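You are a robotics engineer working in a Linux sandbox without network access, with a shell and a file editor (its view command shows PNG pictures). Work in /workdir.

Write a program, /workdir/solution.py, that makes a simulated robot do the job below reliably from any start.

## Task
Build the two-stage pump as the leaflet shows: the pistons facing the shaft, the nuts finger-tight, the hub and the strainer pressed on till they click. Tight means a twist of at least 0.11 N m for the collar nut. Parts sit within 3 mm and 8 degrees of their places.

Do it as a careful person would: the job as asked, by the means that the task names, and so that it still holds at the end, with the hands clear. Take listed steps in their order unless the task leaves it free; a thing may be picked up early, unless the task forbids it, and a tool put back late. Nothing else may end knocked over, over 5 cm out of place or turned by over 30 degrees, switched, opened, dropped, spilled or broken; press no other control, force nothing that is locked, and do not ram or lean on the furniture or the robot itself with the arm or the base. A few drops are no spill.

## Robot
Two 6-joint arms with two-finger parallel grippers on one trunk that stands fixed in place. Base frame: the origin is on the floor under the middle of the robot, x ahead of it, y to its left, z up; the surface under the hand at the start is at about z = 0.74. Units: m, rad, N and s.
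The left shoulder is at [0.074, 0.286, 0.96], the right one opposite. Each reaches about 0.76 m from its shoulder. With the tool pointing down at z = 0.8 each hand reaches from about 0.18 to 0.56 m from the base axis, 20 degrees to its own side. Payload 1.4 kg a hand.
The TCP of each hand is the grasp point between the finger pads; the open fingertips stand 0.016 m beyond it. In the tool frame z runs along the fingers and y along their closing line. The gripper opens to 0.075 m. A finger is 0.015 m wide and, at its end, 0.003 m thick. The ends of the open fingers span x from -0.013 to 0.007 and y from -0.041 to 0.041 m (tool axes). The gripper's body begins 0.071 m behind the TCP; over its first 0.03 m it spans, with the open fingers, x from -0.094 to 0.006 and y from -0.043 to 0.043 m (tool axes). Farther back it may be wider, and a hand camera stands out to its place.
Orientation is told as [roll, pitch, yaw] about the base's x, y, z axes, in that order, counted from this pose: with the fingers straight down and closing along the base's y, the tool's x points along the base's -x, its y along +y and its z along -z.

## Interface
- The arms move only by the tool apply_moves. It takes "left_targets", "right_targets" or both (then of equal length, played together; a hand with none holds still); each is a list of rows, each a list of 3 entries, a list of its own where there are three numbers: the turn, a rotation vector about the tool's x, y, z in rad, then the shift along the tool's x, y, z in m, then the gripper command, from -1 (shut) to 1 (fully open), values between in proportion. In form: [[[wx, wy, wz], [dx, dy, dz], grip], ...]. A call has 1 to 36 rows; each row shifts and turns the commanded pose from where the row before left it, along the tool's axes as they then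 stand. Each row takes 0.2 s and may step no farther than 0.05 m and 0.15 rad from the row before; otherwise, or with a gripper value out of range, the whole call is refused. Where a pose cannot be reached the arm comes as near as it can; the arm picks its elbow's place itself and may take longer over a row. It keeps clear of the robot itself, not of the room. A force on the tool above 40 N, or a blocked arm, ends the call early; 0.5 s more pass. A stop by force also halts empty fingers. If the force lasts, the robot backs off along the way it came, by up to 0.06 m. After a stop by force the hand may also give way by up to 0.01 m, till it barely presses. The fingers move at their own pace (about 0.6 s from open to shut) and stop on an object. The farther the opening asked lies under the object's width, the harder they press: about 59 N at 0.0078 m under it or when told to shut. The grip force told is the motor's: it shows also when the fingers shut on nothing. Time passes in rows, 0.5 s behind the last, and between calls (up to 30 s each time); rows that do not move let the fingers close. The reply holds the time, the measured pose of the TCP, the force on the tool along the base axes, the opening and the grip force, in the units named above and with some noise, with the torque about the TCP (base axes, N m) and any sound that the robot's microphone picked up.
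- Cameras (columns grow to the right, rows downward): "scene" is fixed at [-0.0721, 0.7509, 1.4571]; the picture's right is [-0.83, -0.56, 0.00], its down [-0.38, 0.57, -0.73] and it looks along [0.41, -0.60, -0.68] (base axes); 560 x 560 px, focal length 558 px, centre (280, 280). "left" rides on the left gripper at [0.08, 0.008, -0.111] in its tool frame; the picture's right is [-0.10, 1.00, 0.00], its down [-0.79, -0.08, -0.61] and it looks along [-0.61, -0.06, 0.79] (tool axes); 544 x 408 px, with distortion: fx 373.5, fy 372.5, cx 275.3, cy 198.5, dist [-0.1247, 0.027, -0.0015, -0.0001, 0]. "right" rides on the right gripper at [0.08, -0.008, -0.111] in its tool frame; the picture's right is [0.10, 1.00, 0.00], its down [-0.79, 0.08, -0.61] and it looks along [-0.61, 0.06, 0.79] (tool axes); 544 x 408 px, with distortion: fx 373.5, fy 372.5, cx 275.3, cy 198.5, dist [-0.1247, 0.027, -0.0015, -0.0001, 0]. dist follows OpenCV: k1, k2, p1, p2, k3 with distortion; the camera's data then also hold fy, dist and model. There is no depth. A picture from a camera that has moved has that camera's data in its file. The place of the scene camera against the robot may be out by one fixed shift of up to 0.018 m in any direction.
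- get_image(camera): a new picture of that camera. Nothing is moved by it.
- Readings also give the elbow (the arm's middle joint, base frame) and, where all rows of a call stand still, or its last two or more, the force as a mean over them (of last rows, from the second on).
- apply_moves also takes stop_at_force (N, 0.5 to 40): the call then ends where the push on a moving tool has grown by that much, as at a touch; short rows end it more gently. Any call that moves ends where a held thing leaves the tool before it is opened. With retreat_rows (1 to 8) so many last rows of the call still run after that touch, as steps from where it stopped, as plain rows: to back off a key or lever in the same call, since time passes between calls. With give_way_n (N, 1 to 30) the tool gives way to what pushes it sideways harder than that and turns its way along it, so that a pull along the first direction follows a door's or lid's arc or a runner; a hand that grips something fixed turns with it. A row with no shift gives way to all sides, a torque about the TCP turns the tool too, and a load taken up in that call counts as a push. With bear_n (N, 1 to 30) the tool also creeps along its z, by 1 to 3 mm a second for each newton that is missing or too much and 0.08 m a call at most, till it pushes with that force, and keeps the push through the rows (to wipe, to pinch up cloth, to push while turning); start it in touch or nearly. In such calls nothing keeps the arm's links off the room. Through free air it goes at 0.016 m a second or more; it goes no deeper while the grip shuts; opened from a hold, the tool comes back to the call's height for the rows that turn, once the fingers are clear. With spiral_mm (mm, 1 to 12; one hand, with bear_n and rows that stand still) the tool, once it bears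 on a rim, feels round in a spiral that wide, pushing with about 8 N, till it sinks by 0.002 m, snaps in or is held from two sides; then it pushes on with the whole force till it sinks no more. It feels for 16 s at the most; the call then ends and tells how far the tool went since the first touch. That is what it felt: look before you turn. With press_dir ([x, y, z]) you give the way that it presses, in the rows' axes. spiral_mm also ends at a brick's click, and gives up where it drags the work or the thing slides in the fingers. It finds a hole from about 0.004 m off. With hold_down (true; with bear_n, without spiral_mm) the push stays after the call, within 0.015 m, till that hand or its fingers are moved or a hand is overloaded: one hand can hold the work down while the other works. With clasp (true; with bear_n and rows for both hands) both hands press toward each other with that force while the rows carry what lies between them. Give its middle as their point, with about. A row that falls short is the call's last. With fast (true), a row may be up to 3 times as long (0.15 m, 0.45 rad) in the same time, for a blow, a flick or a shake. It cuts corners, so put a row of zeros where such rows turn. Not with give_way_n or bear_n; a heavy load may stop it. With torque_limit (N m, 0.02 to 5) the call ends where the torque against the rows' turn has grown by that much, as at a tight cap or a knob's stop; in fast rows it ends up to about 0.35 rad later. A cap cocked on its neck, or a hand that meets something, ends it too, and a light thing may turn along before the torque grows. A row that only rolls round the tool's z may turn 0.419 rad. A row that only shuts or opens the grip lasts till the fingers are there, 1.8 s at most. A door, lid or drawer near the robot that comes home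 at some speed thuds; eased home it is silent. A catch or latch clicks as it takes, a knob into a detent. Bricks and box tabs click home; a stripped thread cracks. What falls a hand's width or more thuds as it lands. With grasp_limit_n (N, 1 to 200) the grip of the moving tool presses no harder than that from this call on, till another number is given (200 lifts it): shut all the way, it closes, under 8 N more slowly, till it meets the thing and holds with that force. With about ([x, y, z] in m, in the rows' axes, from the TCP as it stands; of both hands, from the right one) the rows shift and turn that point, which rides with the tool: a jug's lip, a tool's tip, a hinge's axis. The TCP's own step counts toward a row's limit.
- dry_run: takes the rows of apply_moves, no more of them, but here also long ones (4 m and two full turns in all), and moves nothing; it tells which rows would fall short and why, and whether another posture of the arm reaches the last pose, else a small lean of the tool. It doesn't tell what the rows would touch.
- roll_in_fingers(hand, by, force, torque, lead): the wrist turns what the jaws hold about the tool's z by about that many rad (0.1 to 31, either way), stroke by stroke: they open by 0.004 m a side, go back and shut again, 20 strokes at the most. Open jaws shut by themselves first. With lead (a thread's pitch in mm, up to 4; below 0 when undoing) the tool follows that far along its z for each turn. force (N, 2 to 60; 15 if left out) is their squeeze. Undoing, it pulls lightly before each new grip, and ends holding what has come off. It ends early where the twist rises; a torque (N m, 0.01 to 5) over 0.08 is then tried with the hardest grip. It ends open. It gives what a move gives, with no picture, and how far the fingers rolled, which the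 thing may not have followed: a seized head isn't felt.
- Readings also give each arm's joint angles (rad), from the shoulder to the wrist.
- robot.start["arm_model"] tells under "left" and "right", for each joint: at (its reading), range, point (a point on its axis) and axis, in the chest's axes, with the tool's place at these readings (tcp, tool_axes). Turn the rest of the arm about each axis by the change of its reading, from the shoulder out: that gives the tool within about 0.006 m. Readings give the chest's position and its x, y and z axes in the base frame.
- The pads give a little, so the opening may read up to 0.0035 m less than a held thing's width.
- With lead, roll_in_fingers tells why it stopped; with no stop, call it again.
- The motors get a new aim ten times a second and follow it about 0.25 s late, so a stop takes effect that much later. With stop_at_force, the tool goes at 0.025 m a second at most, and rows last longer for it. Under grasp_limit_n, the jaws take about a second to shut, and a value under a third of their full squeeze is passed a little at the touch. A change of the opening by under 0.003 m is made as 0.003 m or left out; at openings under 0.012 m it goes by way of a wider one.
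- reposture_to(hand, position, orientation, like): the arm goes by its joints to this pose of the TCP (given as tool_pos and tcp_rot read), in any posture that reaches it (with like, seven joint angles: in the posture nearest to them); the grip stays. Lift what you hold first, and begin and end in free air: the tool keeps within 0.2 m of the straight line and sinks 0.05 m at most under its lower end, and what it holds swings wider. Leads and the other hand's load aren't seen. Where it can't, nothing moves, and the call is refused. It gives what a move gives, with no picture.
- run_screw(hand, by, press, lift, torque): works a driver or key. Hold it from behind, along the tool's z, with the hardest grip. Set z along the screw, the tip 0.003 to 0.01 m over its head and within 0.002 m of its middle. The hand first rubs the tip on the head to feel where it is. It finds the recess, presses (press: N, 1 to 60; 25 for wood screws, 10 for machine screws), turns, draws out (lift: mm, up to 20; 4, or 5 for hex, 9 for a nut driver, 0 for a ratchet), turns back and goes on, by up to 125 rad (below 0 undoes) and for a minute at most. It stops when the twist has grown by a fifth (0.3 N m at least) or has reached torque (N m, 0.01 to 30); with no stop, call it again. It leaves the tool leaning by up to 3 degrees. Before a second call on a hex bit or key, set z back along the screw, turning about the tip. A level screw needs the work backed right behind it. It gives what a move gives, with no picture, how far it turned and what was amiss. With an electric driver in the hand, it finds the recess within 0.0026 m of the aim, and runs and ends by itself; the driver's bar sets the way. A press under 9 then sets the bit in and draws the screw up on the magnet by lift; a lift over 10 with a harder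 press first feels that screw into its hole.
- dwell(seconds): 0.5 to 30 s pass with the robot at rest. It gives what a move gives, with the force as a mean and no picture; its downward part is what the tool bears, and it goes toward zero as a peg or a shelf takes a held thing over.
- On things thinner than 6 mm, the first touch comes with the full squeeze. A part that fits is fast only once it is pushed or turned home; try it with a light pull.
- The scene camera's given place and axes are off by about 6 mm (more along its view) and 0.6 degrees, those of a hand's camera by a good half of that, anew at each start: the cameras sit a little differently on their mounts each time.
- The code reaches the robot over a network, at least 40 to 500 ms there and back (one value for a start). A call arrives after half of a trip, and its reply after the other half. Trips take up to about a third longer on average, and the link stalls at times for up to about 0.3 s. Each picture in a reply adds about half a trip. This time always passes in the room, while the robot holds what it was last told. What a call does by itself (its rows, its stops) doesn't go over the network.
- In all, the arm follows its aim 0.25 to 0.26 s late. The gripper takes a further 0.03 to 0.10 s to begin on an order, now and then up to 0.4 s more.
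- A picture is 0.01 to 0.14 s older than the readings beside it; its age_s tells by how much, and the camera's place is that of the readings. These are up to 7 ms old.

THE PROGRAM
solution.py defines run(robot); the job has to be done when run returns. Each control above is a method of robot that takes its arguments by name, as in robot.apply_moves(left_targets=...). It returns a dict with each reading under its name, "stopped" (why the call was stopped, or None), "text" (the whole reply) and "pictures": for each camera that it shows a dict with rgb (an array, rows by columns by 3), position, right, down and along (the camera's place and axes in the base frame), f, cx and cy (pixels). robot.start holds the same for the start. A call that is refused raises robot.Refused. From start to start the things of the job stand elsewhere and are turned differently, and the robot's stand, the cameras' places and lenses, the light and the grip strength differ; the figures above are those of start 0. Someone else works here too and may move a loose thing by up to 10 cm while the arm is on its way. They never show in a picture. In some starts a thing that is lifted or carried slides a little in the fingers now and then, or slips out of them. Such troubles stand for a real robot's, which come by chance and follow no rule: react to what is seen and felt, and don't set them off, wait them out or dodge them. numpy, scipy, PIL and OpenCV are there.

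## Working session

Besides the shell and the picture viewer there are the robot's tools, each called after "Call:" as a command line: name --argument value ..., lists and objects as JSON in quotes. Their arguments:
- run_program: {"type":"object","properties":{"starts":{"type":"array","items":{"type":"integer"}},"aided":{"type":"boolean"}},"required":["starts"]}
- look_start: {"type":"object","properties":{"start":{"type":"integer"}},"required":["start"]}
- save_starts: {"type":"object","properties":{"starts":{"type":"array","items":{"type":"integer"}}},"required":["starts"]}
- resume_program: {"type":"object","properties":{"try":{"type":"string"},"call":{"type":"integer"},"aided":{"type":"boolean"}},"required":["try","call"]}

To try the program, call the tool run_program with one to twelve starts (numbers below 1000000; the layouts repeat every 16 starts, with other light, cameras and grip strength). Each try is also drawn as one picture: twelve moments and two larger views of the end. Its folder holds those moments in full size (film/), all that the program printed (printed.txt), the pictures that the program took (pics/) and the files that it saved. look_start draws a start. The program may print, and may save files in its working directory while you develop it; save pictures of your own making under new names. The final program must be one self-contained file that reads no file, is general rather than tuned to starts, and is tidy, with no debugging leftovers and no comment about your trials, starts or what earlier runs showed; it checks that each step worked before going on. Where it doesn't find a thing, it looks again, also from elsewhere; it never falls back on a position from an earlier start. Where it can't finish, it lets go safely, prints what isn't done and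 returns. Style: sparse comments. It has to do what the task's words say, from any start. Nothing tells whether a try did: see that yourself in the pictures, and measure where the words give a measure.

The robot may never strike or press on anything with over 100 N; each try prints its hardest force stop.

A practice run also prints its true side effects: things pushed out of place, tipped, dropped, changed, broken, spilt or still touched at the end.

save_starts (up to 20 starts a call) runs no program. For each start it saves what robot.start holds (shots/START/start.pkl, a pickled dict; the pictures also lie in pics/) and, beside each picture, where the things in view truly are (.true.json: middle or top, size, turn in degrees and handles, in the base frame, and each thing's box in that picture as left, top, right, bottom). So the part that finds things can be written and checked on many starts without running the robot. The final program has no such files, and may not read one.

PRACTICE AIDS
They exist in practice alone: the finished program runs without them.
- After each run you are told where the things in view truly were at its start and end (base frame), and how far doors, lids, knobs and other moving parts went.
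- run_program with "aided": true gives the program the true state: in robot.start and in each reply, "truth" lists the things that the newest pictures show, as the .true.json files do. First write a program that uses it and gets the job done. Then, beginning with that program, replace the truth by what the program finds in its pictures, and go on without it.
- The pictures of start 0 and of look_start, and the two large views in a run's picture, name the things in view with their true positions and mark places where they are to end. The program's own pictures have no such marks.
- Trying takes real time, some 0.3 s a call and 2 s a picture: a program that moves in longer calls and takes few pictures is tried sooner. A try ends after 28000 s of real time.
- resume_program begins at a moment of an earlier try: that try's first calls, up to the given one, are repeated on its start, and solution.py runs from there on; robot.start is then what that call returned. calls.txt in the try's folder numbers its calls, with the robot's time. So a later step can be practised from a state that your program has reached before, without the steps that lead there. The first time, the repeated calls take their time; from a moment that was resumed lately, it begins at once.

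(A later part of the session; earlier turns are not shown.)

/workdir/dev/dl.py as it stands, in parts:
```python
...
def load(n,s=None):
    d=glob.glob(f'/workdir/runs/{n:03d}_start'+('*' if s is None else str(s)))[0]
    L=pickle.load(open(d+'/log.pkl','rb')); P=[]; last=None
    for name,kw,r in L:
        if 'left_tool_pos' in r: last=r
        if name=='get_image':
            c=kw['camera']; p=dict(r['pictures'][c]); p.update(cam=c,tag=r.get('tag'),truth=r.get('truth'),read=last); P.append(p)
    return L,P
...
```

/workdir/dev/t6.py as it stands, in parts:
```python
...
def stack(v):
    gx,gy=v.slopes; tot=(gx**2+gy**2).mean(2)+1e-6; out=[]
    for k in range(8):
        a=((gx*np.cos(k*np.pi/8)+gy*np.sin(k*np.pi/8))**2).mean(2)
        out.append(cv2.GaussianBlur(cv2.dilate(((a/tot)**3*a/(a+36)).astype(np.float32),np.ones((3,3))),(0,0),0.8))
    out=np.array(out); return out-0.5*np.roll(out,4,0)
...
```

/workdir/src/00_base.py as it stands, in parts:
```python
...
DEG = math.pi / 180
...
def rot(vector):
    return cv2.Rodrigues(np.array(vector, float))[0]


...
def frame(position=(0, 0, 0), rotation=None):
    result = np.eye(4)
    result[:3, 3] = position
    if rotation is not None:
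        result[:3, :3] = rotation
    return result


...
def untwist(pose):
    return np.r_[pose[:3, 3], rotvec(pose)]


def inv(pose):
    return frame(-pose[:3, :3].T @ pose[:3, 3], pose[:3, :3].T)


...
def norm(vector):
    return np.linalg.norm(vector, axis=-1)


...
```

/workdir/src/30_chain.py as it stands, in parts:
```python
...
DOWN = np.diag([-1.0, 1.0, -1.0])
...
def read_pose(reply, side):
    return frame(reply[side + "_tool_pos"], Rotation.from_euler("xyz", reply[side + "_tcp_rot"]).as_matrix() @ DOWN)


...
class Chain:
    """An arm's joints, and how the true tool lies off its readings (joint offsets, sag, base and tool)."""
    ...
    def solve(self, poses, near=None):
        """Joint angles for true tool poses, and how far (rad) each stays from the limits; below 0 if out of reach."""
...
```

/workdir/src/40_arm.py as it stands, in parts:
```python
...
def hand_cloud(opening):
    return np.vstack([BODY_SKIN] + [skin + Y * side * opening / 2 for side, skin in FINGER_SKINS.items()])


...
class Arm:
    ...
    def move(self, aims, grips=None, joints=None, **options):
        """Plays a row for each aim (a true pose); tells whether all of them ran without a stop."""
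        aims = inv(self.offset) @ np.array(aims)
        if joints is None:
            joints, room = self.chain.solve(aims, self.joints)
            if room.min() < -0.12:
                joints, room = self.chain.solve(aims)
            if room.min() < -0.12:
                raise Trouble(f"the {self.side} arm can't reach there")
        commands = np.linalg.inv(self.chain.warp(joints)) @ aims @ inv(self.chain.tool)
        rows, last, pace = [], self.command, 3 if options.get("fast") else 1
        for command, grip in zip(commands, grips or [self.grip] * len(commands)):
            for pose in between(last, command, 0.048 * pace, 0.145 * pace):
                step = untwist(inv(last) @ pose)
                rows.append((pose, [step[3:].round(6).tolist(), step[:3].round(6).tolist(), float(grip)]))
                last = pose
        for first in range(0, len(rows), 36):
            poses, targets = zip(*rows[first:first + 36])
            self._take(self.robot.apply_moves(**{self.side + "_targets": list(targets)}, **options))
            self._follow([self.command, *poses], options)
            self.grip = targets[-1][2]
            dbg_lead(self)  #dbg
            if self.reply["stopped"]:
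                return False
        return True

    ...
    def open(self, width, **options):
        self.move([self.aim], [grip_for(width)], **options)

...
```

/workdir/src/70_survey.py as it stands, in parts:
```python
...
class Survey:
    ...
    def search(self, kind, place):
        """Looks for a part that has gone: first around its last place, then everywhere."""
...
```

View /workdir/runs/019_start14/film.png

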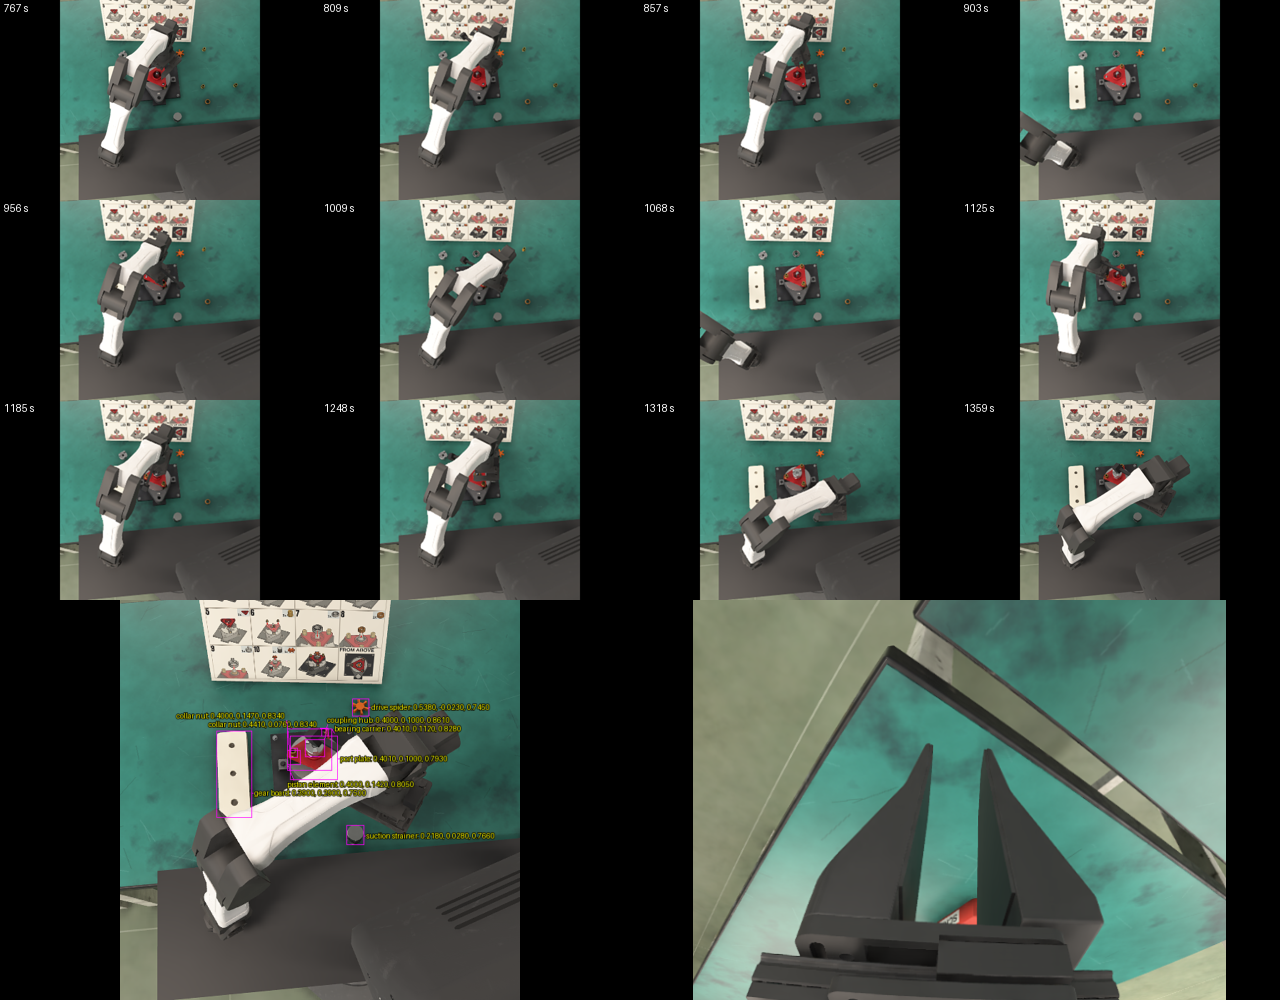

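```bash
cd /workdir; grep -A1 -E "^(564|565|566|687|688|69[0-9]|70[0-6]|733|734) " runs/019*/mycalls.txt | grep -v "^--" | grep -v get_image | cut -c1-520 | sed 's/apply_moves//; s/cpu [0-9.]* wall [0-9.]*//'
```

```text
564  left rows 1 {}  sim 1.6 | [0.3965, 0.1405, 0.8662] [1.4, -0.6, -0.7] [0.02, -0.02, 0.02] op 0.022 |  
      lead [2.1 3.0 3.3 -5.6 -7.9 -25.5]
565  left rows 14 {}  sim 3.2 | [0.4106, 0.1409, 0.8545] [3.5, -1.8, -0.6] [-0.01, 0.04, 0.01] op 0.0737 | stopped in row 11 (left hand): the arm was blocked (hand on something outside); the commanded pose is now the measured one ['stopped in row 11 (left hand): the arm was blocked (hand on something outside); the commanded pose is now the measured one']
      lead [0.000 0.000 0.000 0.000 0.000 0.000]
566  left rows 1 {}  sim 1.0 | [0.4197, 0.1376, 0.8646] [0.1, 0.3, -0.4] [0.02, 0.01, -0.01] op 0.0737 |  
      lead [-9.1 3.5 4.9 16.8 43.0 -2.3]
687  left rows 12 {}  sim 4.2 | [0.2131, 0.0133, 0.8326] [1.2, -1.9, 0.0] [0.01, 0.02, 0.02] op 0.0747 |  
      lead [-4.2 -0.6 2.4 -5.0 2.5 -13.2]
689  left rows 3 {}  sim 2.1 | [0.2127, 0.0131, 0.8324] [0.7, -0.1, 0.4] [0.0, -0.01, 0.01] op 0.0437 |  ["left hand out of reach, approached as far as the arm can: row 1 (row 1: the arm would meet the robot's body; short by 0.005 m and 0.0 rad)"]
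691  left rows 3 {}  sim 1.8 | [0.2105, 0.0175, 0.8187] [0.4, -0.9, 0.7] [0.03, 0.01, 0.03] op 0.0437 |  
      lead [-5.3 6.8 -15.3 -6.2 6.7 -23.3]
692  left rows 1 {}  sim 0.9 | [0.2098, 0.0202, 0.8143] [-1.1, 0.1, -0.1] [-0.01, 0.01, 0.02] op 0.0437 |  
      lead [-4.8 5.9 -13.6 -7.7 7.1 -22.7]
693  left rows 1 {}  sim 1.0 | [0.2098, 0.0202, 0.8144] [-0.4, 0.8, 0.0] [0.04, 0.01, 0.03] op 0.0437 |  
      lead [-4.5 5.6 -12.8 -8.8 7.2 -22.6]
695  left rows 1 {}  sim 1.4 | [0.2121, 0.0195, 0.8157] [-0.9, 0.3, -1.0] [-0.01, -0.04, 0.02] op 0.0437 |  
      lead [-5.4 6.4 -12.5 -7.4 7.4 -22.3]
696  left rows 1 {}  sim 0.9 | [0.212, 0.0194, 0.8159] [-0.6, -0.4, -0.8] [0.0, -0.01, 0.0] op 0.0437 |  
      lead [-6.1 7.2 -12.2 -4.4 8.6 -22.0]
697  left rows 4 {'stop_at_force': 7}  sim 1.6 | [0.2107, 0.0212, 0.8067] [-0.7, -0.6, 0.6] [-0.01, -0.04, 0.02] op 0.0437 |  ["left hand out of reach, approached as far as the arm can: row 3 (row 3: the arm would meet the robot's body; short by 0.007 m and 0.0 rad)"]
      lead [-5.9 5.9 -29.8 -3.3 9.0 -21.5]
698  left rows 3 {'stop_at_force': 7}  sim 1.0 | [0.2109, 0.0217, 0.8056] [-0.7, -0.3, 1.4] [0.01, -0.02, 0.04] op 0.0437 |  ["left hand out of reach, approached as far as the arm can: row 1 (row 1: the arm would meet the robot's body; short by 0.004 m and 0.0 rad)"]
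      lead [-5.7 4.6 -46.4 -2.4 9.4 -21.1]
699  left rows 2 {'stop_at_force': 7}  sim 0.9 | [0.2109, 0.0217, 0.8056] [-0.5, 0.0, 1.1] [0.04, -0.02, 0.03] op 0.0437 |  ["left hand out of reach, approached as far as the arm can: row 1 (row 1: the arm would meet the robot's body; short by 0.006 m and 0.0 rad)"]
      lead [-5.5 4.5 -58.1 -1.9 9.6 -20.7]
700  left rows 2 {'stop_at_force': 7}  sim 1.0 | [0.2109, 0.0218, 0.8055] [-0.1, 0.4, -0.3] [-0.02, 0.01, 0.02] op 0.0437 |  ["left hand out of reach, approached as far as the arm can: row 1 (row 1: the arm would meet the robot's body; short by 0.007 m and 0.0 rad)"]
      lead [-5.1 4.8 -69.7 -3.4 8.8 -20.3]
701  left rows 2 {'stop_at_force': 7}  sim 1.2 | [0.2115, 0.0225, 0.7976] [-0.7, 0.3, 1.0] [0.04, -0.01, 0.02] op 0.0437 |  ["left hand out of reach, approached as far as the arm can: row 2 (row 2: the arm would meet the robot's body; short by 0.003 m and 0.0 rad)"]
      lead [-5.2 4.8 -73.5 -5.2 9.9 -19.3]
702  left rows 2 {}  sim 1.2 | [0.2114, 0.0262, 0.8172] [0.2, 0.7, -0.6] [-0.03, -0.04, 0.0] op 0.0437 |  
      lead [-4.3 4.0 -71.8 -3.7 10.4 -19.2]
703  left rows 14 {}  sim 4.1 | [0.2173, 0.0158, 0.9067] [-1.0, 0.9, -0.6] [-0.01, -0.03, 0.0] op 0.0737 |  
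      lead [-5.9 4.4 -72.0 3.1 12.2 -23.0]
704  left rows 3 {}  sim 1.3 | [0.2172, 0.018, 0.9064] [0.3, -1.9, 0.3] [0.02, -0.02, 0.02] op 0.0737 |  
      lead [-5.3 4.7 -71.7 -0.1 10.6 -22.4]
705  left rows 9 {}  sim 2.7 | [0.21, 0.0187, 0.846] [-1.1, 1.2, 0.3] [0.0, 0.01, -0.01] op 0.0737 |  ["left hand out of reach, approached as far as the arm can: row 7 (row 7: the arm would meet the robot's body; short by 0.011 m and 0.0 rad)"]
      lead [1.4 1.5 -11.3 -0.0 0.6 -2.0]
707  left rows 4 {}  sim 1.6 | [0.2096, 0.0187, 0.8451] [-0.7, 2.1, 0.0] [0.03, -0.03, 0.01] op 0.0437 |  ["left hand out of reach, approached as far as the arm can: row 1 (row 1: the arm would meet the robot's body; short by 0.007 m and 0.0 rad)"]
733  left rows 3 {}  sim 0.9 | [0.2208, 0.0242, 1.0479] [-0.9, 1.2, -1.0] [0.0, 0.02, 0.01] op 0.0437 |  ['left hand out of reach, approached as far as the arm can: row 1 (row 1: joint 4 at its end (1 is at the shoulder); short by 0.026 m and 0.122 rad)']
      lead [12.0 499.0 -86.7 8.4 95.8 3113.3]
734  left rows 3 {}  sim 1.0 | [0.2212, 0.0217, 1.0503] [-1.5, 2.0, -1.4] [-0.01, -0.01, -0.02] op 0.0437 |  ['left hand out of reach, approached as far as the arm can: row 1 (row 1: joint 4 at its end (1 is at the shoulder); short by 0.026 m and 0.07 rad)']
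      lead [19.3 518.0 -65.0 -52.8 5.6 3108.0]
```

```bash
cd /workdir
cat > dev/d1.py <<'P'
def run(robot):
    rng=np.random.default_rng(0); out=[]
    for side,sg in (('left',1),('right',-1)):
        ch=Chain(robot.start,side); here=read_pose(robot.start,side); n=0
        while n<230:
            y=sg*rng.uniform(-.2,.6); z=rng.uniform(.75,.9) if rng.random()<.7 else rng.uniform(.9,1.0)
            hd=math.atan2(y-ch.shoulder[1],.2-ch.shoulder[0])
            R=rot(Z*(hd+rng.uniform(-115,115)*DEG))@rot(-Y*rng.choice([0,0,7,14,26,40,-12,-24])*DEG)@DOWN
            xs=np.linspace(.32,.11,31); P=np.array([frame([x,y,z],R) for x in xs]); j,room=ch.solve(P)
            if room[:16].min()<0: continue
            mid=frame([.36,sg*.2,.93],rot(Z*hd*.5)@DOWN); mid2=frame([.34,y,.93],R)
            seq=[here,mid,mid2]+list(P); rows=[]
            for a,b in zip(seq,seq[1:]):
                s=untwist(inv(a)@b); rows.append([s[3:].tolist(),s[:3].tolist(),0.3])
            try: r=robot.dry_run(**{side+'_targets':rows})
            except robot.Refused as e: print('refused',e); n+=1; continue
            out.append((side,P,j,room,{k:v for k,v in r.items() if k!='pictures'})); n+=1
            if n<4: print(r['text'][:700],list(r))
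    pickle.dump((out,{k:v for k,v in robot.start.items() if k!='pictures'}),open('dry.pkl','wb'))
P
./mk dbg d1
```

```text
2359 lines
```

Call:
run_program --starts '[14]'

```text
start 14: the program ran to its end; ended at 121 s after 460 calls; force stops 0; side effects: none; picture: runs/020_start14/film.png
truly, at the start (base frame, m): drive shaft middle [0.227, 0.158, 0.79], turned 148.0 degrees; idler gear middle [0.548, 0.054, 0.761], turned 108.0 degrees; port plate middle [0.286, 0.496, 0.749], turned 122.0 degrees; eccentric bearing middle [0.397, -0.045, 0.747], turned 6.0 degrees; piston element middle [0.461, -0.041, 0.753], turned -49.0 degrees; piston element middle [0.32, -0.213, 0.753], turned -37.0 degrees; piston element middle [0.549, -0.282, 0.753], turned -162.0 degrees; bearing carrier middle [0.502, 0.439, 0.749], turned -40.0 degrees; shaft bearing middle [0.545, 0.093, 0.745], turned 174.0 degrees; bronze spacer middle [0.284, -0.121, 0.745], turned -106.0 degrees; drive spider middle [0.538, -0.023, 0.745], turned -85.0 degrees; collar nut middle [0.352, -0.262, 0.748], turned -139.0 degrees; collar nut middle [0.359, -0.11, 0.748], turned -127.0 degrees; collar nut middle [0.55, -0.142, 0.748], turned 19.0 degrees; coupling hub middle [0.55, 0.253, 0.752], turned -149.0 degrees; suction strainer middle [0.218, 0.028, 0.766], turned -68.0 degrees
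truly, at the end (base frame, m): drive shaft middle [0.227, 0.158, 0.79], turned 148.0 degrees; idler gear middle [0.548, 0.054, 0.761], turned 108.0 degrees; port plate middle [0.286, 0.496, 0.749], turned 122.0 degrees; eccentric bearing middle [0.397, -0.045, 0.747], turned 6.0 degrees; piston element middle [0.461, -0.041, 0.753], turned -49.0 degrees; piston element middle [0.32, -0.213, 0.753], turned -37.0 degrees; piston element middle [0.549, -0.282, 0.753], turned -162.0 degrees; bearing carrier middle [0.502, 0.439, 0.749], turned -40.0 degrees; shaft bearing middle [0.545, 0.093, 0.745], turned 174.0 degrees; bronze spacer middle [0.284, -0.121, 0.745], turned -106.0 degrees; drive spider middle [0.538, -0.023, 0.745], turned -85.0 degrees; collar nut middle [0.352, -0.262, 0.748], turned -139.0 degrees; collar nut middle [0.359, -0.11, 0.748], turned -127.0 degrees; collar nut middle [0.55, -0.142, 0.748], turned 19.0 degrees; coupling hub middle [0.55, 0.253, 0.752], turned -149.0 degrees; suction strainer middle [0.218, 0.028, 0.766], turned -68.0 degrees
left hand would fall short: row 14, 15, 16, 17, 18, 19, 20, 21, 22, 23, 24, 25, 26, 27, 28, 29, 30, 31, 32, 33 (row 14: the arm would meet the robot's body; short by 0.008 m and 0.0 rad; no clear posture reaches the last pose from here) ['stopped', 'text', 'left hand would fall short', 'pictures']
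every row is in reach ['stopped', 'text', 'every row is in reach', 'pictures']
every row is in reach ['stopped', 'text', 'every row is in reach', 'pictures']
right hand would fall short: row 2, 25, 26, 27, 28, 29, 30, 31, 32, 33 (row 2: joint 4 at its end (1 is at the shoulder); short by 0.032 m and 0.192 rad; no clear posture reaches the last pose from here) ['stopped', 'text', 'right hand would fall short', 'pictures']
right hand would fall short: row 21, 22, 23, 24, 25, 26, 27, 28, 29, 30, 31, 32, 33 (row 21: the arm would meet the robot's body; short by 0.005 m and 0.0 rad; no clear posture reaches the last pose from here) ['stopped', 'text', 'right hand would fall short', 'pictures']
every row is in reach ['stopped', 'text', 'every row is in reach', 'pictures']
```

```bash
cd /workdir/dev; cat > t22.py <<'P'
from lib import *
import re
out,start=pickle.load(open('../runs/020_start14/dry.pkl','rb'))
print(start['arm_model']['left'])
D=[]
for side,P,j,room,r in out:
    t=r['text']; m=re.search(r'short: row ([\d, ]+) \(row (\d+): ([^;]*); short by ([\d.]+)',t)
    if not m: D.append((side,P,j,31)); continue
    rows=[int(x) for x in m[1].split(',')]
    if 'body' in m[3] and rows[0]>3: D.append((side,P,j,rows[0]-3))
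    elif 'body' not in m[3] and rows[0]>3: D.append((side,P[:rows[0]-3],j[:rows[0]-3],31))
print(len(out),len(D),sum(d[3]<31 for d in D))
ch={s:Chain(start,s) for s in('left','right')}
cloud=hand_cloud(.049)
def dist(p,b):  # signed distance to box (front x, half y, z0, z1)
    q=np.stack([p[...,0]-b[0],np.abs(p[...,1])-b[1],np.maximum(p[...,2]-b[3],b[2]-p[...,2])],-1)
    return norm(np.maximum(q,0))+np.minimum(q.max(-1),0)
from scipy.optimize import least_squares
H=[(d[1][d[3]]+d[1][d[3]-1])/2 for d in D if d[3]<31]; H=np.array(H)
F=np.array([d[1][-1] for d in D if d[3]==31])
ph=cloud@H[:,:3,:3].transpose(0,2,1)+H[:,None,:3,3]; pf=cloud@F[:,:3,:3].transpose(0,2,1)+F[:,None,:3,3]
def res(b): return np.r_[dist(ph,b).min(1)-b[4],np.minimum(dist(pf,b).min(1)-b[4],0)]
for z0 in (.7,.82):
    f=least_squares(res,[.12,.42,z0,.9,.015],loss='soft_l1',f_scale=.004,diff_step=1e-2); print(f.x*1e3,np.percentile(res(f.x)[:len(H)]*1e3,[0,5,25,50,75,95,100]),np.sort(res(f.x)[len(H):])[:6]*1e3)
r=res(f.x)[:len(H)]; k=dist(ph,f.x).argmin(1)
for i in list(np.argsort(-r)[:14])+list(np.argsort(r)[:8]): print('%.0f'%(r[i]*1e3),H[i,:3,3]*1e3,'yaw %.0f pitch %.0f'%(math.atan2(-H[i,0,1],H[i,1,1])/DEG,math.asin(-H[i,2,0])/DEG),cloud[k[i]]*1e3,ph[i,k[i]]*1e3)
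P
python t22.py
```

```text
{'at': [-0.47944, 0.08186, 0.0, 1.68546, 1.37514, 1.58005, -0.4756], 'range': [[-2.58309, 3.01942], [-1.53589, 2.05949], [0.0, 0.0], [0.03491, 3.05433], [-1.53589, 1.53589], [0.03491, 3.10669], [-2.05949, 2.05949]], 'point': [[0.06, 0.3, -0.0409], [0.0778, 0.3092, 0.0], [0.0778, 0.3092, 0.0], [0.0969, 0.3192, 0.2631], [0.3205, 0.4354, 0.2742], [0.3555, 0.4536, 0.2001], [0.3202, 0.4357, 0.1649]], 'axis': [[0.0, 0.0, -1.0], [-0.4613, 0.8872, 0.0], [0.0, 0.0, 0.0], [-0.4613, 0.8872, 0.0], [-0.4613, 0.8872, 0.0], [0.8872, 0.4613, -0.0008], [0.0049, -0.0078, 1.0]], 'slides': [False, False, False, False, False, False, False], 'tcp': [0.2756, 0.4365, 0.0341], 'tool_axes': [[-1.0, -0.0039, 0.0049], [-0.0039, 1.0, 0.0078], [-0.0049, 0.0078, -1.0]]}
460 417 272
[   217.99    492.2  -17611.82    928.6     -51.18] [-35.01 -22.38  -6.88   0.33   7.95  50.37 100.13] [-14.35 -13.18 -11.24 -11.23 -10.46  -9.24]
[288.13 506.64 936.96 981.2  -21.79] [-0.34 -0.33 -0.28 -0.18  0.06  1.14 18.13] [-0.33 -0.33 -0.33 -0.32 -0.32 -0.32]
18 [120.5  188.67 993.4 ] yaw -71 pitch 40 [ 6.2  26.68 15.5 ] [147.43 192.33 977.55]
8 [ 211.5  -384.14  753.7 ] yaw -66 pitch -24 [ -10.27   -4.14 -220.  ] [ 248.28 -476.    950.51]
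7 [148.5  353.02 982.28] yaw -53 pitch -12 [-5.6  25.23 15.5 ] [170.02 366.37 965.96]
3 [ 225.5  -157.44  759.05] yaw 87 pitch -24 [ -10.27   -4.14 -220.  ] [234.18 -58.86 955.86]
3 [113.5  250.51 978.37] yaw -24 pitch 7 [ 6.2  26.68 15.5 ] [120.39 276.63 962.23]
2 [169.5  425.04 769.48] yaw 11 pitch -0 [ -55.63  -30.49 -192.  ] [229.92 405.71 961.48]
2 [183.5 259.5 898.8] yaw 81 pitch -0 [-78.  -30.  -62.5] [224.92 332.09 961.3 ]
2 [ 211.5  -114.7   762.17] yaw 46 pitch -0 [ -31.  -29. -195.] [ 253.9  -112.56  957.17]
1 [274.5   39.77 754.25] yaw -148 pitch -0 [ -31.  -29. -203.] [232.86  48.04 957.25]
1 [ 155.5  -472.18  770.29] yaw -15 pitch -0 [ -23.   25. -187.] [ 184.12 -453.88  957.29]
1 [218.5  457.9  784.86] yaw 118 pitch -0 [ -19.67  -23.33 -176.  ] [229.93 486.19 960.86]
1 [197.5  231.86 762.33] yaw 5 pitch -0 [ -31.  -29. -195.] [231.1  205.92 957.33]
1 [ 197.5  -171.72  800.73] yaw -35 pitch -0 [ -55.63  -30.49 -160.  ] [ 225.27 -228.75  960.73]
1 [169.5    5.26 834.12] yaw 3 pitch -0 [  58.   -26.  -126.5] [113.11 -24.07 960.62]
-0 [ 120.5  -173.21  938.12] yaw 90 pitch 40 [ 83. -21. -97.] [ 140.97 -299.23  959.08]
-0 [204.5   42.16 813.36] yaw 35 pitch 7 [ -22.91   26.18 -144.  ] [193.62  66.53 959.08]
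-0 [ 204.5  -330.92  809.53] yaw -52 pitch -12 [ 103.  -21. -131.] [ 143.08 -285.39  959.08]
-0 [204.5  -59.19 822.77] yaw 39 pitch 7 [ -76.    0. -128.] [251.27 -21.88 959.08]
-0 [ 169.5  -190.48  857.88] yaw -7 pitch 14 [  75.  -25. -123.] [  64.76 -203.42  959.08]
-0 [ 267.5  -320.6   806.09] yaw -122 pitch -12 [ -31.  -29. -163.] [ 209.06 -359.96  959.08]
-0 [218.5  364.66 815.73] yaw 102 pitch 14 [   9.06   20.   -150.  ] [208.13 316.44 959.08]
-0 [190.5   -8.39 806.35] yaw 36 pitch -12 [  43.  -19. -147.] [192.28 -30.53 959.07]
```

```bash
cd /workdir/dev; cat >> t22.py <<'P'
print()
def res(b): 
    b=np.r_[b[:2],b[2],b[3],.012]; return np.r_[dist(ph,b).min(1)-b[4],np.minimum(dist(pf,b).min(1)-b[4],0)]
for x0 in ([.12,.42,.8,.9],[.1,.40,.85,.92]):
    f=least_squares(res,x0,loss='cauchy',f_scale=.004,diff_step=1e-2,bounds=([0,.3,.6,.85],[.2,.5,.89,1.])); print(f.x*1e3,np.percentile(res(f.x)[:len(H)]*1e3,[0,5,25,50,75,95,100]),np.sort(res(f.x)[len(H):])[:6]*1e3)
b=np.r_[f.x,.012];r=res(f.x)[:len(H)]; k=dist(ph,b).argmin(1)
for i in list(np.argsort(-r)[:16])+list(np.argsort(r)[:8]): print('%.0f'%(r[i]*1e3),H[i,:3,3]*1e3,'yaw %.0f pitch %.0f'%(math.atan2(-H[i,0,1],H[i,1,1])/DEG,math.asin(-H[i,2,0])/DEG),cloud[k[i]]*1e3,ph[i,k[i]]*1e3)
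P
python t22.py | tail -26
```

```text
[160.39 437.54 600.06 855.8 ] [-40.6  -23.59  -7.21   0.51   6.99  59.99 109.75] [-6.48 -5.8  -4.73 -3.56 -1.62 -1.61]
[160.38 437.6  600.09 855.92] [-40.59 -23.65  -7.26   0.44   6.96  59.87 109.63] [-6.6  -5.87 -4.84 -3.68 -1.74 -1.73]
110 [120.5  188.67 993.4 ] yaw -71 pitch 40 [ 6.2  26.68 15.5 ] [147.43 192.33 977.55]
98 [148.5  353.02 982.28] yaw -53 pitch -12 [ -5.6  -25.23  15.5 ] [129.69 336.06 965.96]
94 [113.5  250.51 978.37] yaw -24 pitch 7 [ 6.2  26.68 15.5 ] [120.39 276.63 962.23]
92 [113.5  349.51 975.65] yaw 41 pitch 7 [ 6.2  26.68 15.5 ] [ 92.74 366.79 959.51]
90 [ 162.5  -276.36  974.34] yaw -77 pitch -12 [ -5.6  -25.23  15.5 ] [ 138.41 -284.18  958.01]
86 [ 162.5  -262.77  969.13] yaw -79 pitch -0 [  1.04 -27.4   15.5 ] [ 135.4  -266.94  953.63]
84 [127.5  369.3  967.78] yaw -4 pitch 7 [ 6.2  26.68 15.5 ] [125.02 396.2  951.64]
81 [ 162.5  -240.34  964.32] yaw -84 pitch -0 [  1.04 -27.4   15.5 ] [ 135.13 -242.03  948.82]
79 [155.5  344.85 962.91] yaw -45 pitch -12 [ -5.6  -25.23  15.5 ] [139.11 325.54 946.58]
75 [ 155.5  -307.45  959.  ] yaw 42 pitch 14 [ 6.2  26.68 15.5 ] [ 135.83 -289.29  942.46]
71 [127.5  243.27 956.05] yaw -71 pitch 26 [ 6.2  26.68 15.5 ] [153.08 250.92 939.4 ]
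68 [134.5  173.33 952.39] yaw 63 pitch -24 [-5.6  25.23 15.5 ] [111.52 183.8  935.95]
66 [148.5  290.5  950.42] yaw -32 pitch 26 [  6.2  -26.68  15.5 ] [135.53 267.16 933.77]
63 [ 155.5  -227.19  947.68] yaw 58 pitch 26 [ 6.2  26.68 15.5 ] [ 133.64 -211.85  931.03]
57 [ 155.5  -273.62  941.57] yaw 73 pitch -24 [-5.6  25.23 15.5 ] [ 131.02 -267.42  925.13]
56 [162.5  348.62 939.86] yaw -68 pitch -24 [ -5.6  -25.23  15.5 ] [138.6  340.46 923.42]
-41 [260.5   80.93 776.  ] yaw 49 pitch 40 [ 104.    26.  -135.5] [131.79 -28.25 812.95]
-36 [267.5  -90.53 795.4 ] yaw 46 pitch 40 [ 104.    26.  -135.5] [ 133.23 -192.8   832.35]
-35 [281.5  -36.58 771.21] yaw 40 pitch 40 [ 104.    26.  -135.5] [ 137.56 -124.72  808.16]
-34 [295.5   38.53 750.56] yaw 31 pitch 40 [ 104.     21.92 -140.  ] [138.77 -30.02 790.96]
-33 [ 239.5  -214.16  771.78] yaw 57 pitch 26 [ 104.    26.  -117.5] [ 139.09 -321.93  831.8 ]
-31 [295.5  -22.04 751.82] yaw -18 pitch 26 [ 102.92  -26.   -140.  ] [140.94  -0.5  832.54]
-30 [232.5  146.09 788.23] yaw 59 pitch 26 [ 99.92  26.   -95.  ] [142.41  46.91 829.81]
-27 [316.5   85.09 783.98] yaw 7 pitch 40 [ 104.     21.92 -140.  ] [145.44  86.45 824.37]
```

```bash
cd /workdir/dev; python - <<'P'
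s=open('t22.py').read(); s=s[:s.index("def res(b)")].replace("print(start['arm_model']['left'])\n","")
s+='''
def model(p,T):
    p=p*1e-3
    pts=np.array([[p[0],0,p[1]],[p[3],0,p[4]],[p[3],0,p[4]-.07],[p[6],0,p[7]],[p[9],p[10],p[11]],[p[9],-p[10],p[11]]]); rad=np.array([p[2],p[5],p[5],p[8],p[12],p[12]])
    q=pts@T[:,:3,:3].transpose(0,2,1)+T[:,None,:3,3]
    d1=dist(q,[.12,p[13],p[14],p[15]])
    c=np.stack([np.hypot(q[...,0]-.06,np.abs(q[...,1])-.3)-p[16],np.maximum(q[...,2]-1.05,.85-q[...,2])],-1); d2=norm(np.maximum(c,0))+np.minimum(c.max(-1),0)
    d=np.stack([d1,d2],-1)-rad[:,None]
    return d.reshape(len(T),-1)
def res(p): return np.r_[model(p,H).min(1),np.minimum(model(p,F).min(1),0),(p-p0)*2e-5]
p0=np.array([80,-115,50, -43,-120,60, 0,-10,45, -40,40,-80,40, 420,830,890,50.]); rng=np.random.default_rng(0); best=None
for i in range(12):
    f=least_squares(res,p0+rng.normal(0,12,len(p0))*(i>0),loss='cauchy',f_scale=.005,diff_step=None,x_scale=10)
    if best is None or f.cost<best.cost: best=f
f=best; print(f.x.round(),np.percentile(res(f.x)[:len(H)]*1e3,[0,5,25,50,75,95,100]),np.sort(res(f.x)[len(H):])[:6]*1e3)
r=res(f.x)[:len(H)]; k=model(f.x,H).argmin(1); print(np.bincount(k))
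for i in list(np.argsort(-r)[:12])+list(np.argsort(r)[:5]): print('%.0f'%(r[i]*1e3),H[i,:3,3]*1e3,'yaw %.0f pitch %.0f'%(math.atan2(-H[i,0,1],H[i,1,1])/DEG,math.asin(-H[i,2,0])/DEG),k[i])
'''
open('t23.py','w').write(s)
P
python t23.py
```

```text
460 417 272
[ 106. -122.   39.  -82. -119.  109.   14.   -4.   38.  -13.   40.  -30.   67.  411.  784.  843.   18.] [-57.07 -13.38  -4.08   0.37   4.08  12.52  27.69] [-11.39  -9.56  -8.64  -6.93  -4.47  -4.16]
[31 21 22  4  0  4  9  1 79  9 76 16]
28 [ 162.5  -514.37  750.05] yaw -99 pitch 26 0
26 [197.5  541.5  807.88] yaw 85 pitch 40 0
22 [ 183.5  -525.14  764.13] yaw -89 pitch 26 0
21 [ 232.5  -411.06  890.34] yaw -51 pitch 26 1
19 [246.5  -26.78 783.42] yaw -117 pitch 14 2
19 [ 169.5  -471.48  874.26] yaw 5 pitch 7 8
18 [ 246.5  -493.57  750.79] yaw -58 pitch 14 0
15 [197.5  175.86 860.15] yaw 38 pitch -24 8
15 [ 176.5  -515.95  794.39] yaw 54 pitch 14 8
15 [239.5  246.62 843.59] yaw 0 pitch 14 1
13 [ 148.5  -399.42  905.41] yaw 30 pitch 7 9
13 [ 190.5  -468.19  887.53] yaw -66 pitch 40 1
-57 [ 288.5  -124.96  778.84] yaw 162 pitch -24 2
-31 [281.5  -32.76 776.9 ] yaw 150 pitch -12 2
-24 [ 274.5  -168.37  777.01] yaw 124 pitch -24 2
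-23 [183.5  314.96 908.28] yaw -28 pitch 40 5
-19 [274.5   39.77 754.25] yaw -148 pitch -0 2
```

```bash
cd /workdir/dev; python - <<'P'
s=open('t23.py').read(); s=s[:s.index("def model")]
s+='''
yaw=np.arctan2(-H[:,0,1],H[:,1,1])/DEG; pit=np.arcsin(-H[:,2,0])/DEG
m=(np.abs(H[:,1,3])<.36)&(H[:,2,3]<.86)
for p in (-24,-12,0,7,14,26):
    print('pitch',p,' '.join('%d:%d(z%d)'%(abs(yaw[i]),H[i,0,3]*1e3,H[i,2,3]*1e3) for i in np.argsort(np.abs(yaw)) if m[i] and abs(pit[i]-p)<1))
'''
open('t24.py','w').write(s)
P
python t24.py
```

```text
460 417 272
pitch -24 30:190(z817) 35:190(z816) 42:197(z844) 43:190(z783) 44:190(z762) 75:218(z771) 78:211(z837) 84:218(z791) 86:218(z838) 87:225(z759) 91:225(z793) 113:260(z827) 124:274(z777) 154:281(z843) 162:288(z778)
pitch -12 5:176(z852) 14:176(z764) 17:183(z801) 18:176(z794) 18:176(z754) 20:183(z856) 21:183(z803) 22:183(z859) 34:190(z811) 35:190(z806) 52:204(z809) 58:204(z848) 64:204(z858) 79:218(z769) 80:218(z815) 83:204(z850) 92:211(z842) 93:232(z784) 106:218(z844) 111:211(z855) 117:267(z788) 121:267(z806) 122:239(z833) 135:232(z840) 150:281(z776) 163:211(z848)
pitch 0 2:253(z750) 3:169(z834) 5:197(z762) 7:176(z803) 8:176(z798) 13:183(z813) 14:183(z773) 16:183(z779) 18:197(z765) 19:183(z835) 22:183(z844) 29:246(z751) 34:204(z781) 35:197(z800) 39:204(z766) 43:204(z807) 45:211(z762) 49:211(z755) 54:211(z808) 58:204(z853) 62:218(z776) 65:218(z803) 66:204(z857) 66:218(z804) 81:211(z837) 83:225(z788) 84:225(z758) 85:225(z774) 94:211(z846) 96:218(z829) 100:239(z765) 104:218(z833) 107:246(z756) 120:232(z824) 122:218(z841) 141:267(z805) 148:274(z754) 150:239(z820)
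pitch 7 9:232(z828) 15:190(z802) 23:197(z812) 27:190(z825) 35:204(z813) 35:246(z760) 35:197(z841) 38:204(z822) 40:190(z858) 40:246(z752) 42:211(z774) 56:211(z829) 58:218(z803) 65:225(z800) 69:225(z802) 72:225(z794) 131:211(z846) 139:204(z854)
pitch 14 0:239(z843) 6:169(z857) 10:204(z815) 12:197(z789) 17:183(z854) 19:288(z758) 31:197(z833) 34:267(z757) 64:225(z786) 83:225(z808) 97:218(z820) 101:239(z756) 115:232(z808) 116:246(z783) 135:211(z837)
pitch 26 9:302(z756) 11:183(z845) 17:295(z751) 22:211(z804) 26:253(z859) 37:211(z827) 52:211(z834) 55:225(z811) 57:239(z771) 58:225(z818) 58:232(z788) 60:204(z849) 68:232(z757) 81:218(z823) 84:225(z800) 85:225(z805) 105:211(z826) 118:232(z786) 128:225(z801) 143:211(z825)
```

```bash
cd /workdir/dev; python - <<'P'
s=open('t23.py').read(); s=s[:s.index("def model")]
s+='''
def model(p,T):
    p=p*1e-3
    pts=np.array([[p[0],p[1],p[2]],[p[3],p[4],p[5]],[p[6],p[7],p[8]],[p[9],p[10],p[11]],[p[12],p[13],p[14]]]); pts=np.vstack([pts,pts*[1,-1,1]])
    q=pts@T[:,:3,:3].transpose(0,2,1)+T[:,None,:3,3]
    d1=dist(q,[.16,p[15],.5,p[16]])
    c=np.stack([np.hypot(q[...,0]-.06,np.abs(q[...,1])-.3)-p[17],q[...,2]-1.05],-1); d2=norm(np.maximum(c,0))+np.minimum(c.max(-1),0)
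    d=np.stack([d1,d2],-1)-.012
    return d.reshape(len(T),-1)
def res(p): return np.r_[model(p,H).min(1),np.minimum(model(p,F).min(1),0),(p-p0)*3e-5]
p0=np.array([90,20,-100, 6,40,15, -90,45,-70, 6,45,-70, -60,40,-50, 435,850,60.]); rng=np.random.default_rng(0); best=None
for i in range(12):
    f=least_squares(res,p0+rng.normal(0,8,len(p0))*(i>0),loss='cauchy',f_scale=.005,diff_step=None,x_scale=10)
    if best is None or f.cost<best.cost: best=f
f=best; print(f.x.round(),np.percentile(res(f.x)[:len(H)]*1e3,[0,5,25,50,75,95,100]),np.sort(res(f.x)[len(H):])[:6]*1e3)
r=res(f.x)[:len(H)]; k=model(f.x,H).argmin(1); print(np.bincount(k%10))
for i in list(np.argsort(-r)[:12])+list(np.argsort(r)[:5]): print('%.0f'%(r[i]*1e3),H[i,:3,3]*1e3,'yaw %.0f pitch %.0f'%(math.atan2(-H[i,0,1],H[i,1,1])/DEG,math.asin(-H[i,2,0])/DEG),k[i]%10)
'''
open('t24.py','w').write(s)
P
python t24.py
```

```text
460 417 272
[  88.   -0. -124.   -3.   38.   -1.  -83.   54.  -67.   -2.   53.  -53.  -49.   46.  -43.  439.  865.   59.] [-30.34  -9.21  -2.53   0.07   2.39   8.96  17.03] [-18.22 -12.36  -9.79  -3.87  -0.95  -0.71]
[26 27 73  4 25  3 65 26 22  1]
17 [ 232.5  -411.06  890.34] yaw -51 pitch 26 1
14 [197.5  541.5  807.88] yaw 85 pitch 40 0
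14 [ 246.5  -493.57  750.79] yaw -58 pitch 14 0
13 [113.5  349.51 975.65] yaw 41 pitch 7 3
12 [239.5  246.62 843.59] yaw 0 pitch 14 1
12 [ 162.5  -514.37  750.05] yaw -99 pitch 26 0
12 [ 120.5  -420.09  887.2 ] yaw -112 pitch -0 2
11 [211.5  142.83 837.95] yaw -135 pitch 14 2
10 [ 190.5  -261.08  904.52] yaw 125 pitch 7 5
10 [ 169.5  -424.81  776.18] yaw -25 pitch -0 2
9 [197.5  231.86 762.33] yaw 5 pitch -0 0
9 [ 148.5  -399.42  905.41] yaw 30 pitch 7 7
-30 [120.5  188.67 993.4 ] yaw -71 pitch 40 1
-25 [ 155.5  -227.19  947.68] yaw 58 pitch 26 1
-18 [ 204.5  -322.34  815.74] yaw 11 pitch 14 1
-17 [ 162.5  -276.36  974.34] yaw -77 pitch -12 7
-16 [127.5  243.27 956.05] yaw -71 pitch 26 7
```

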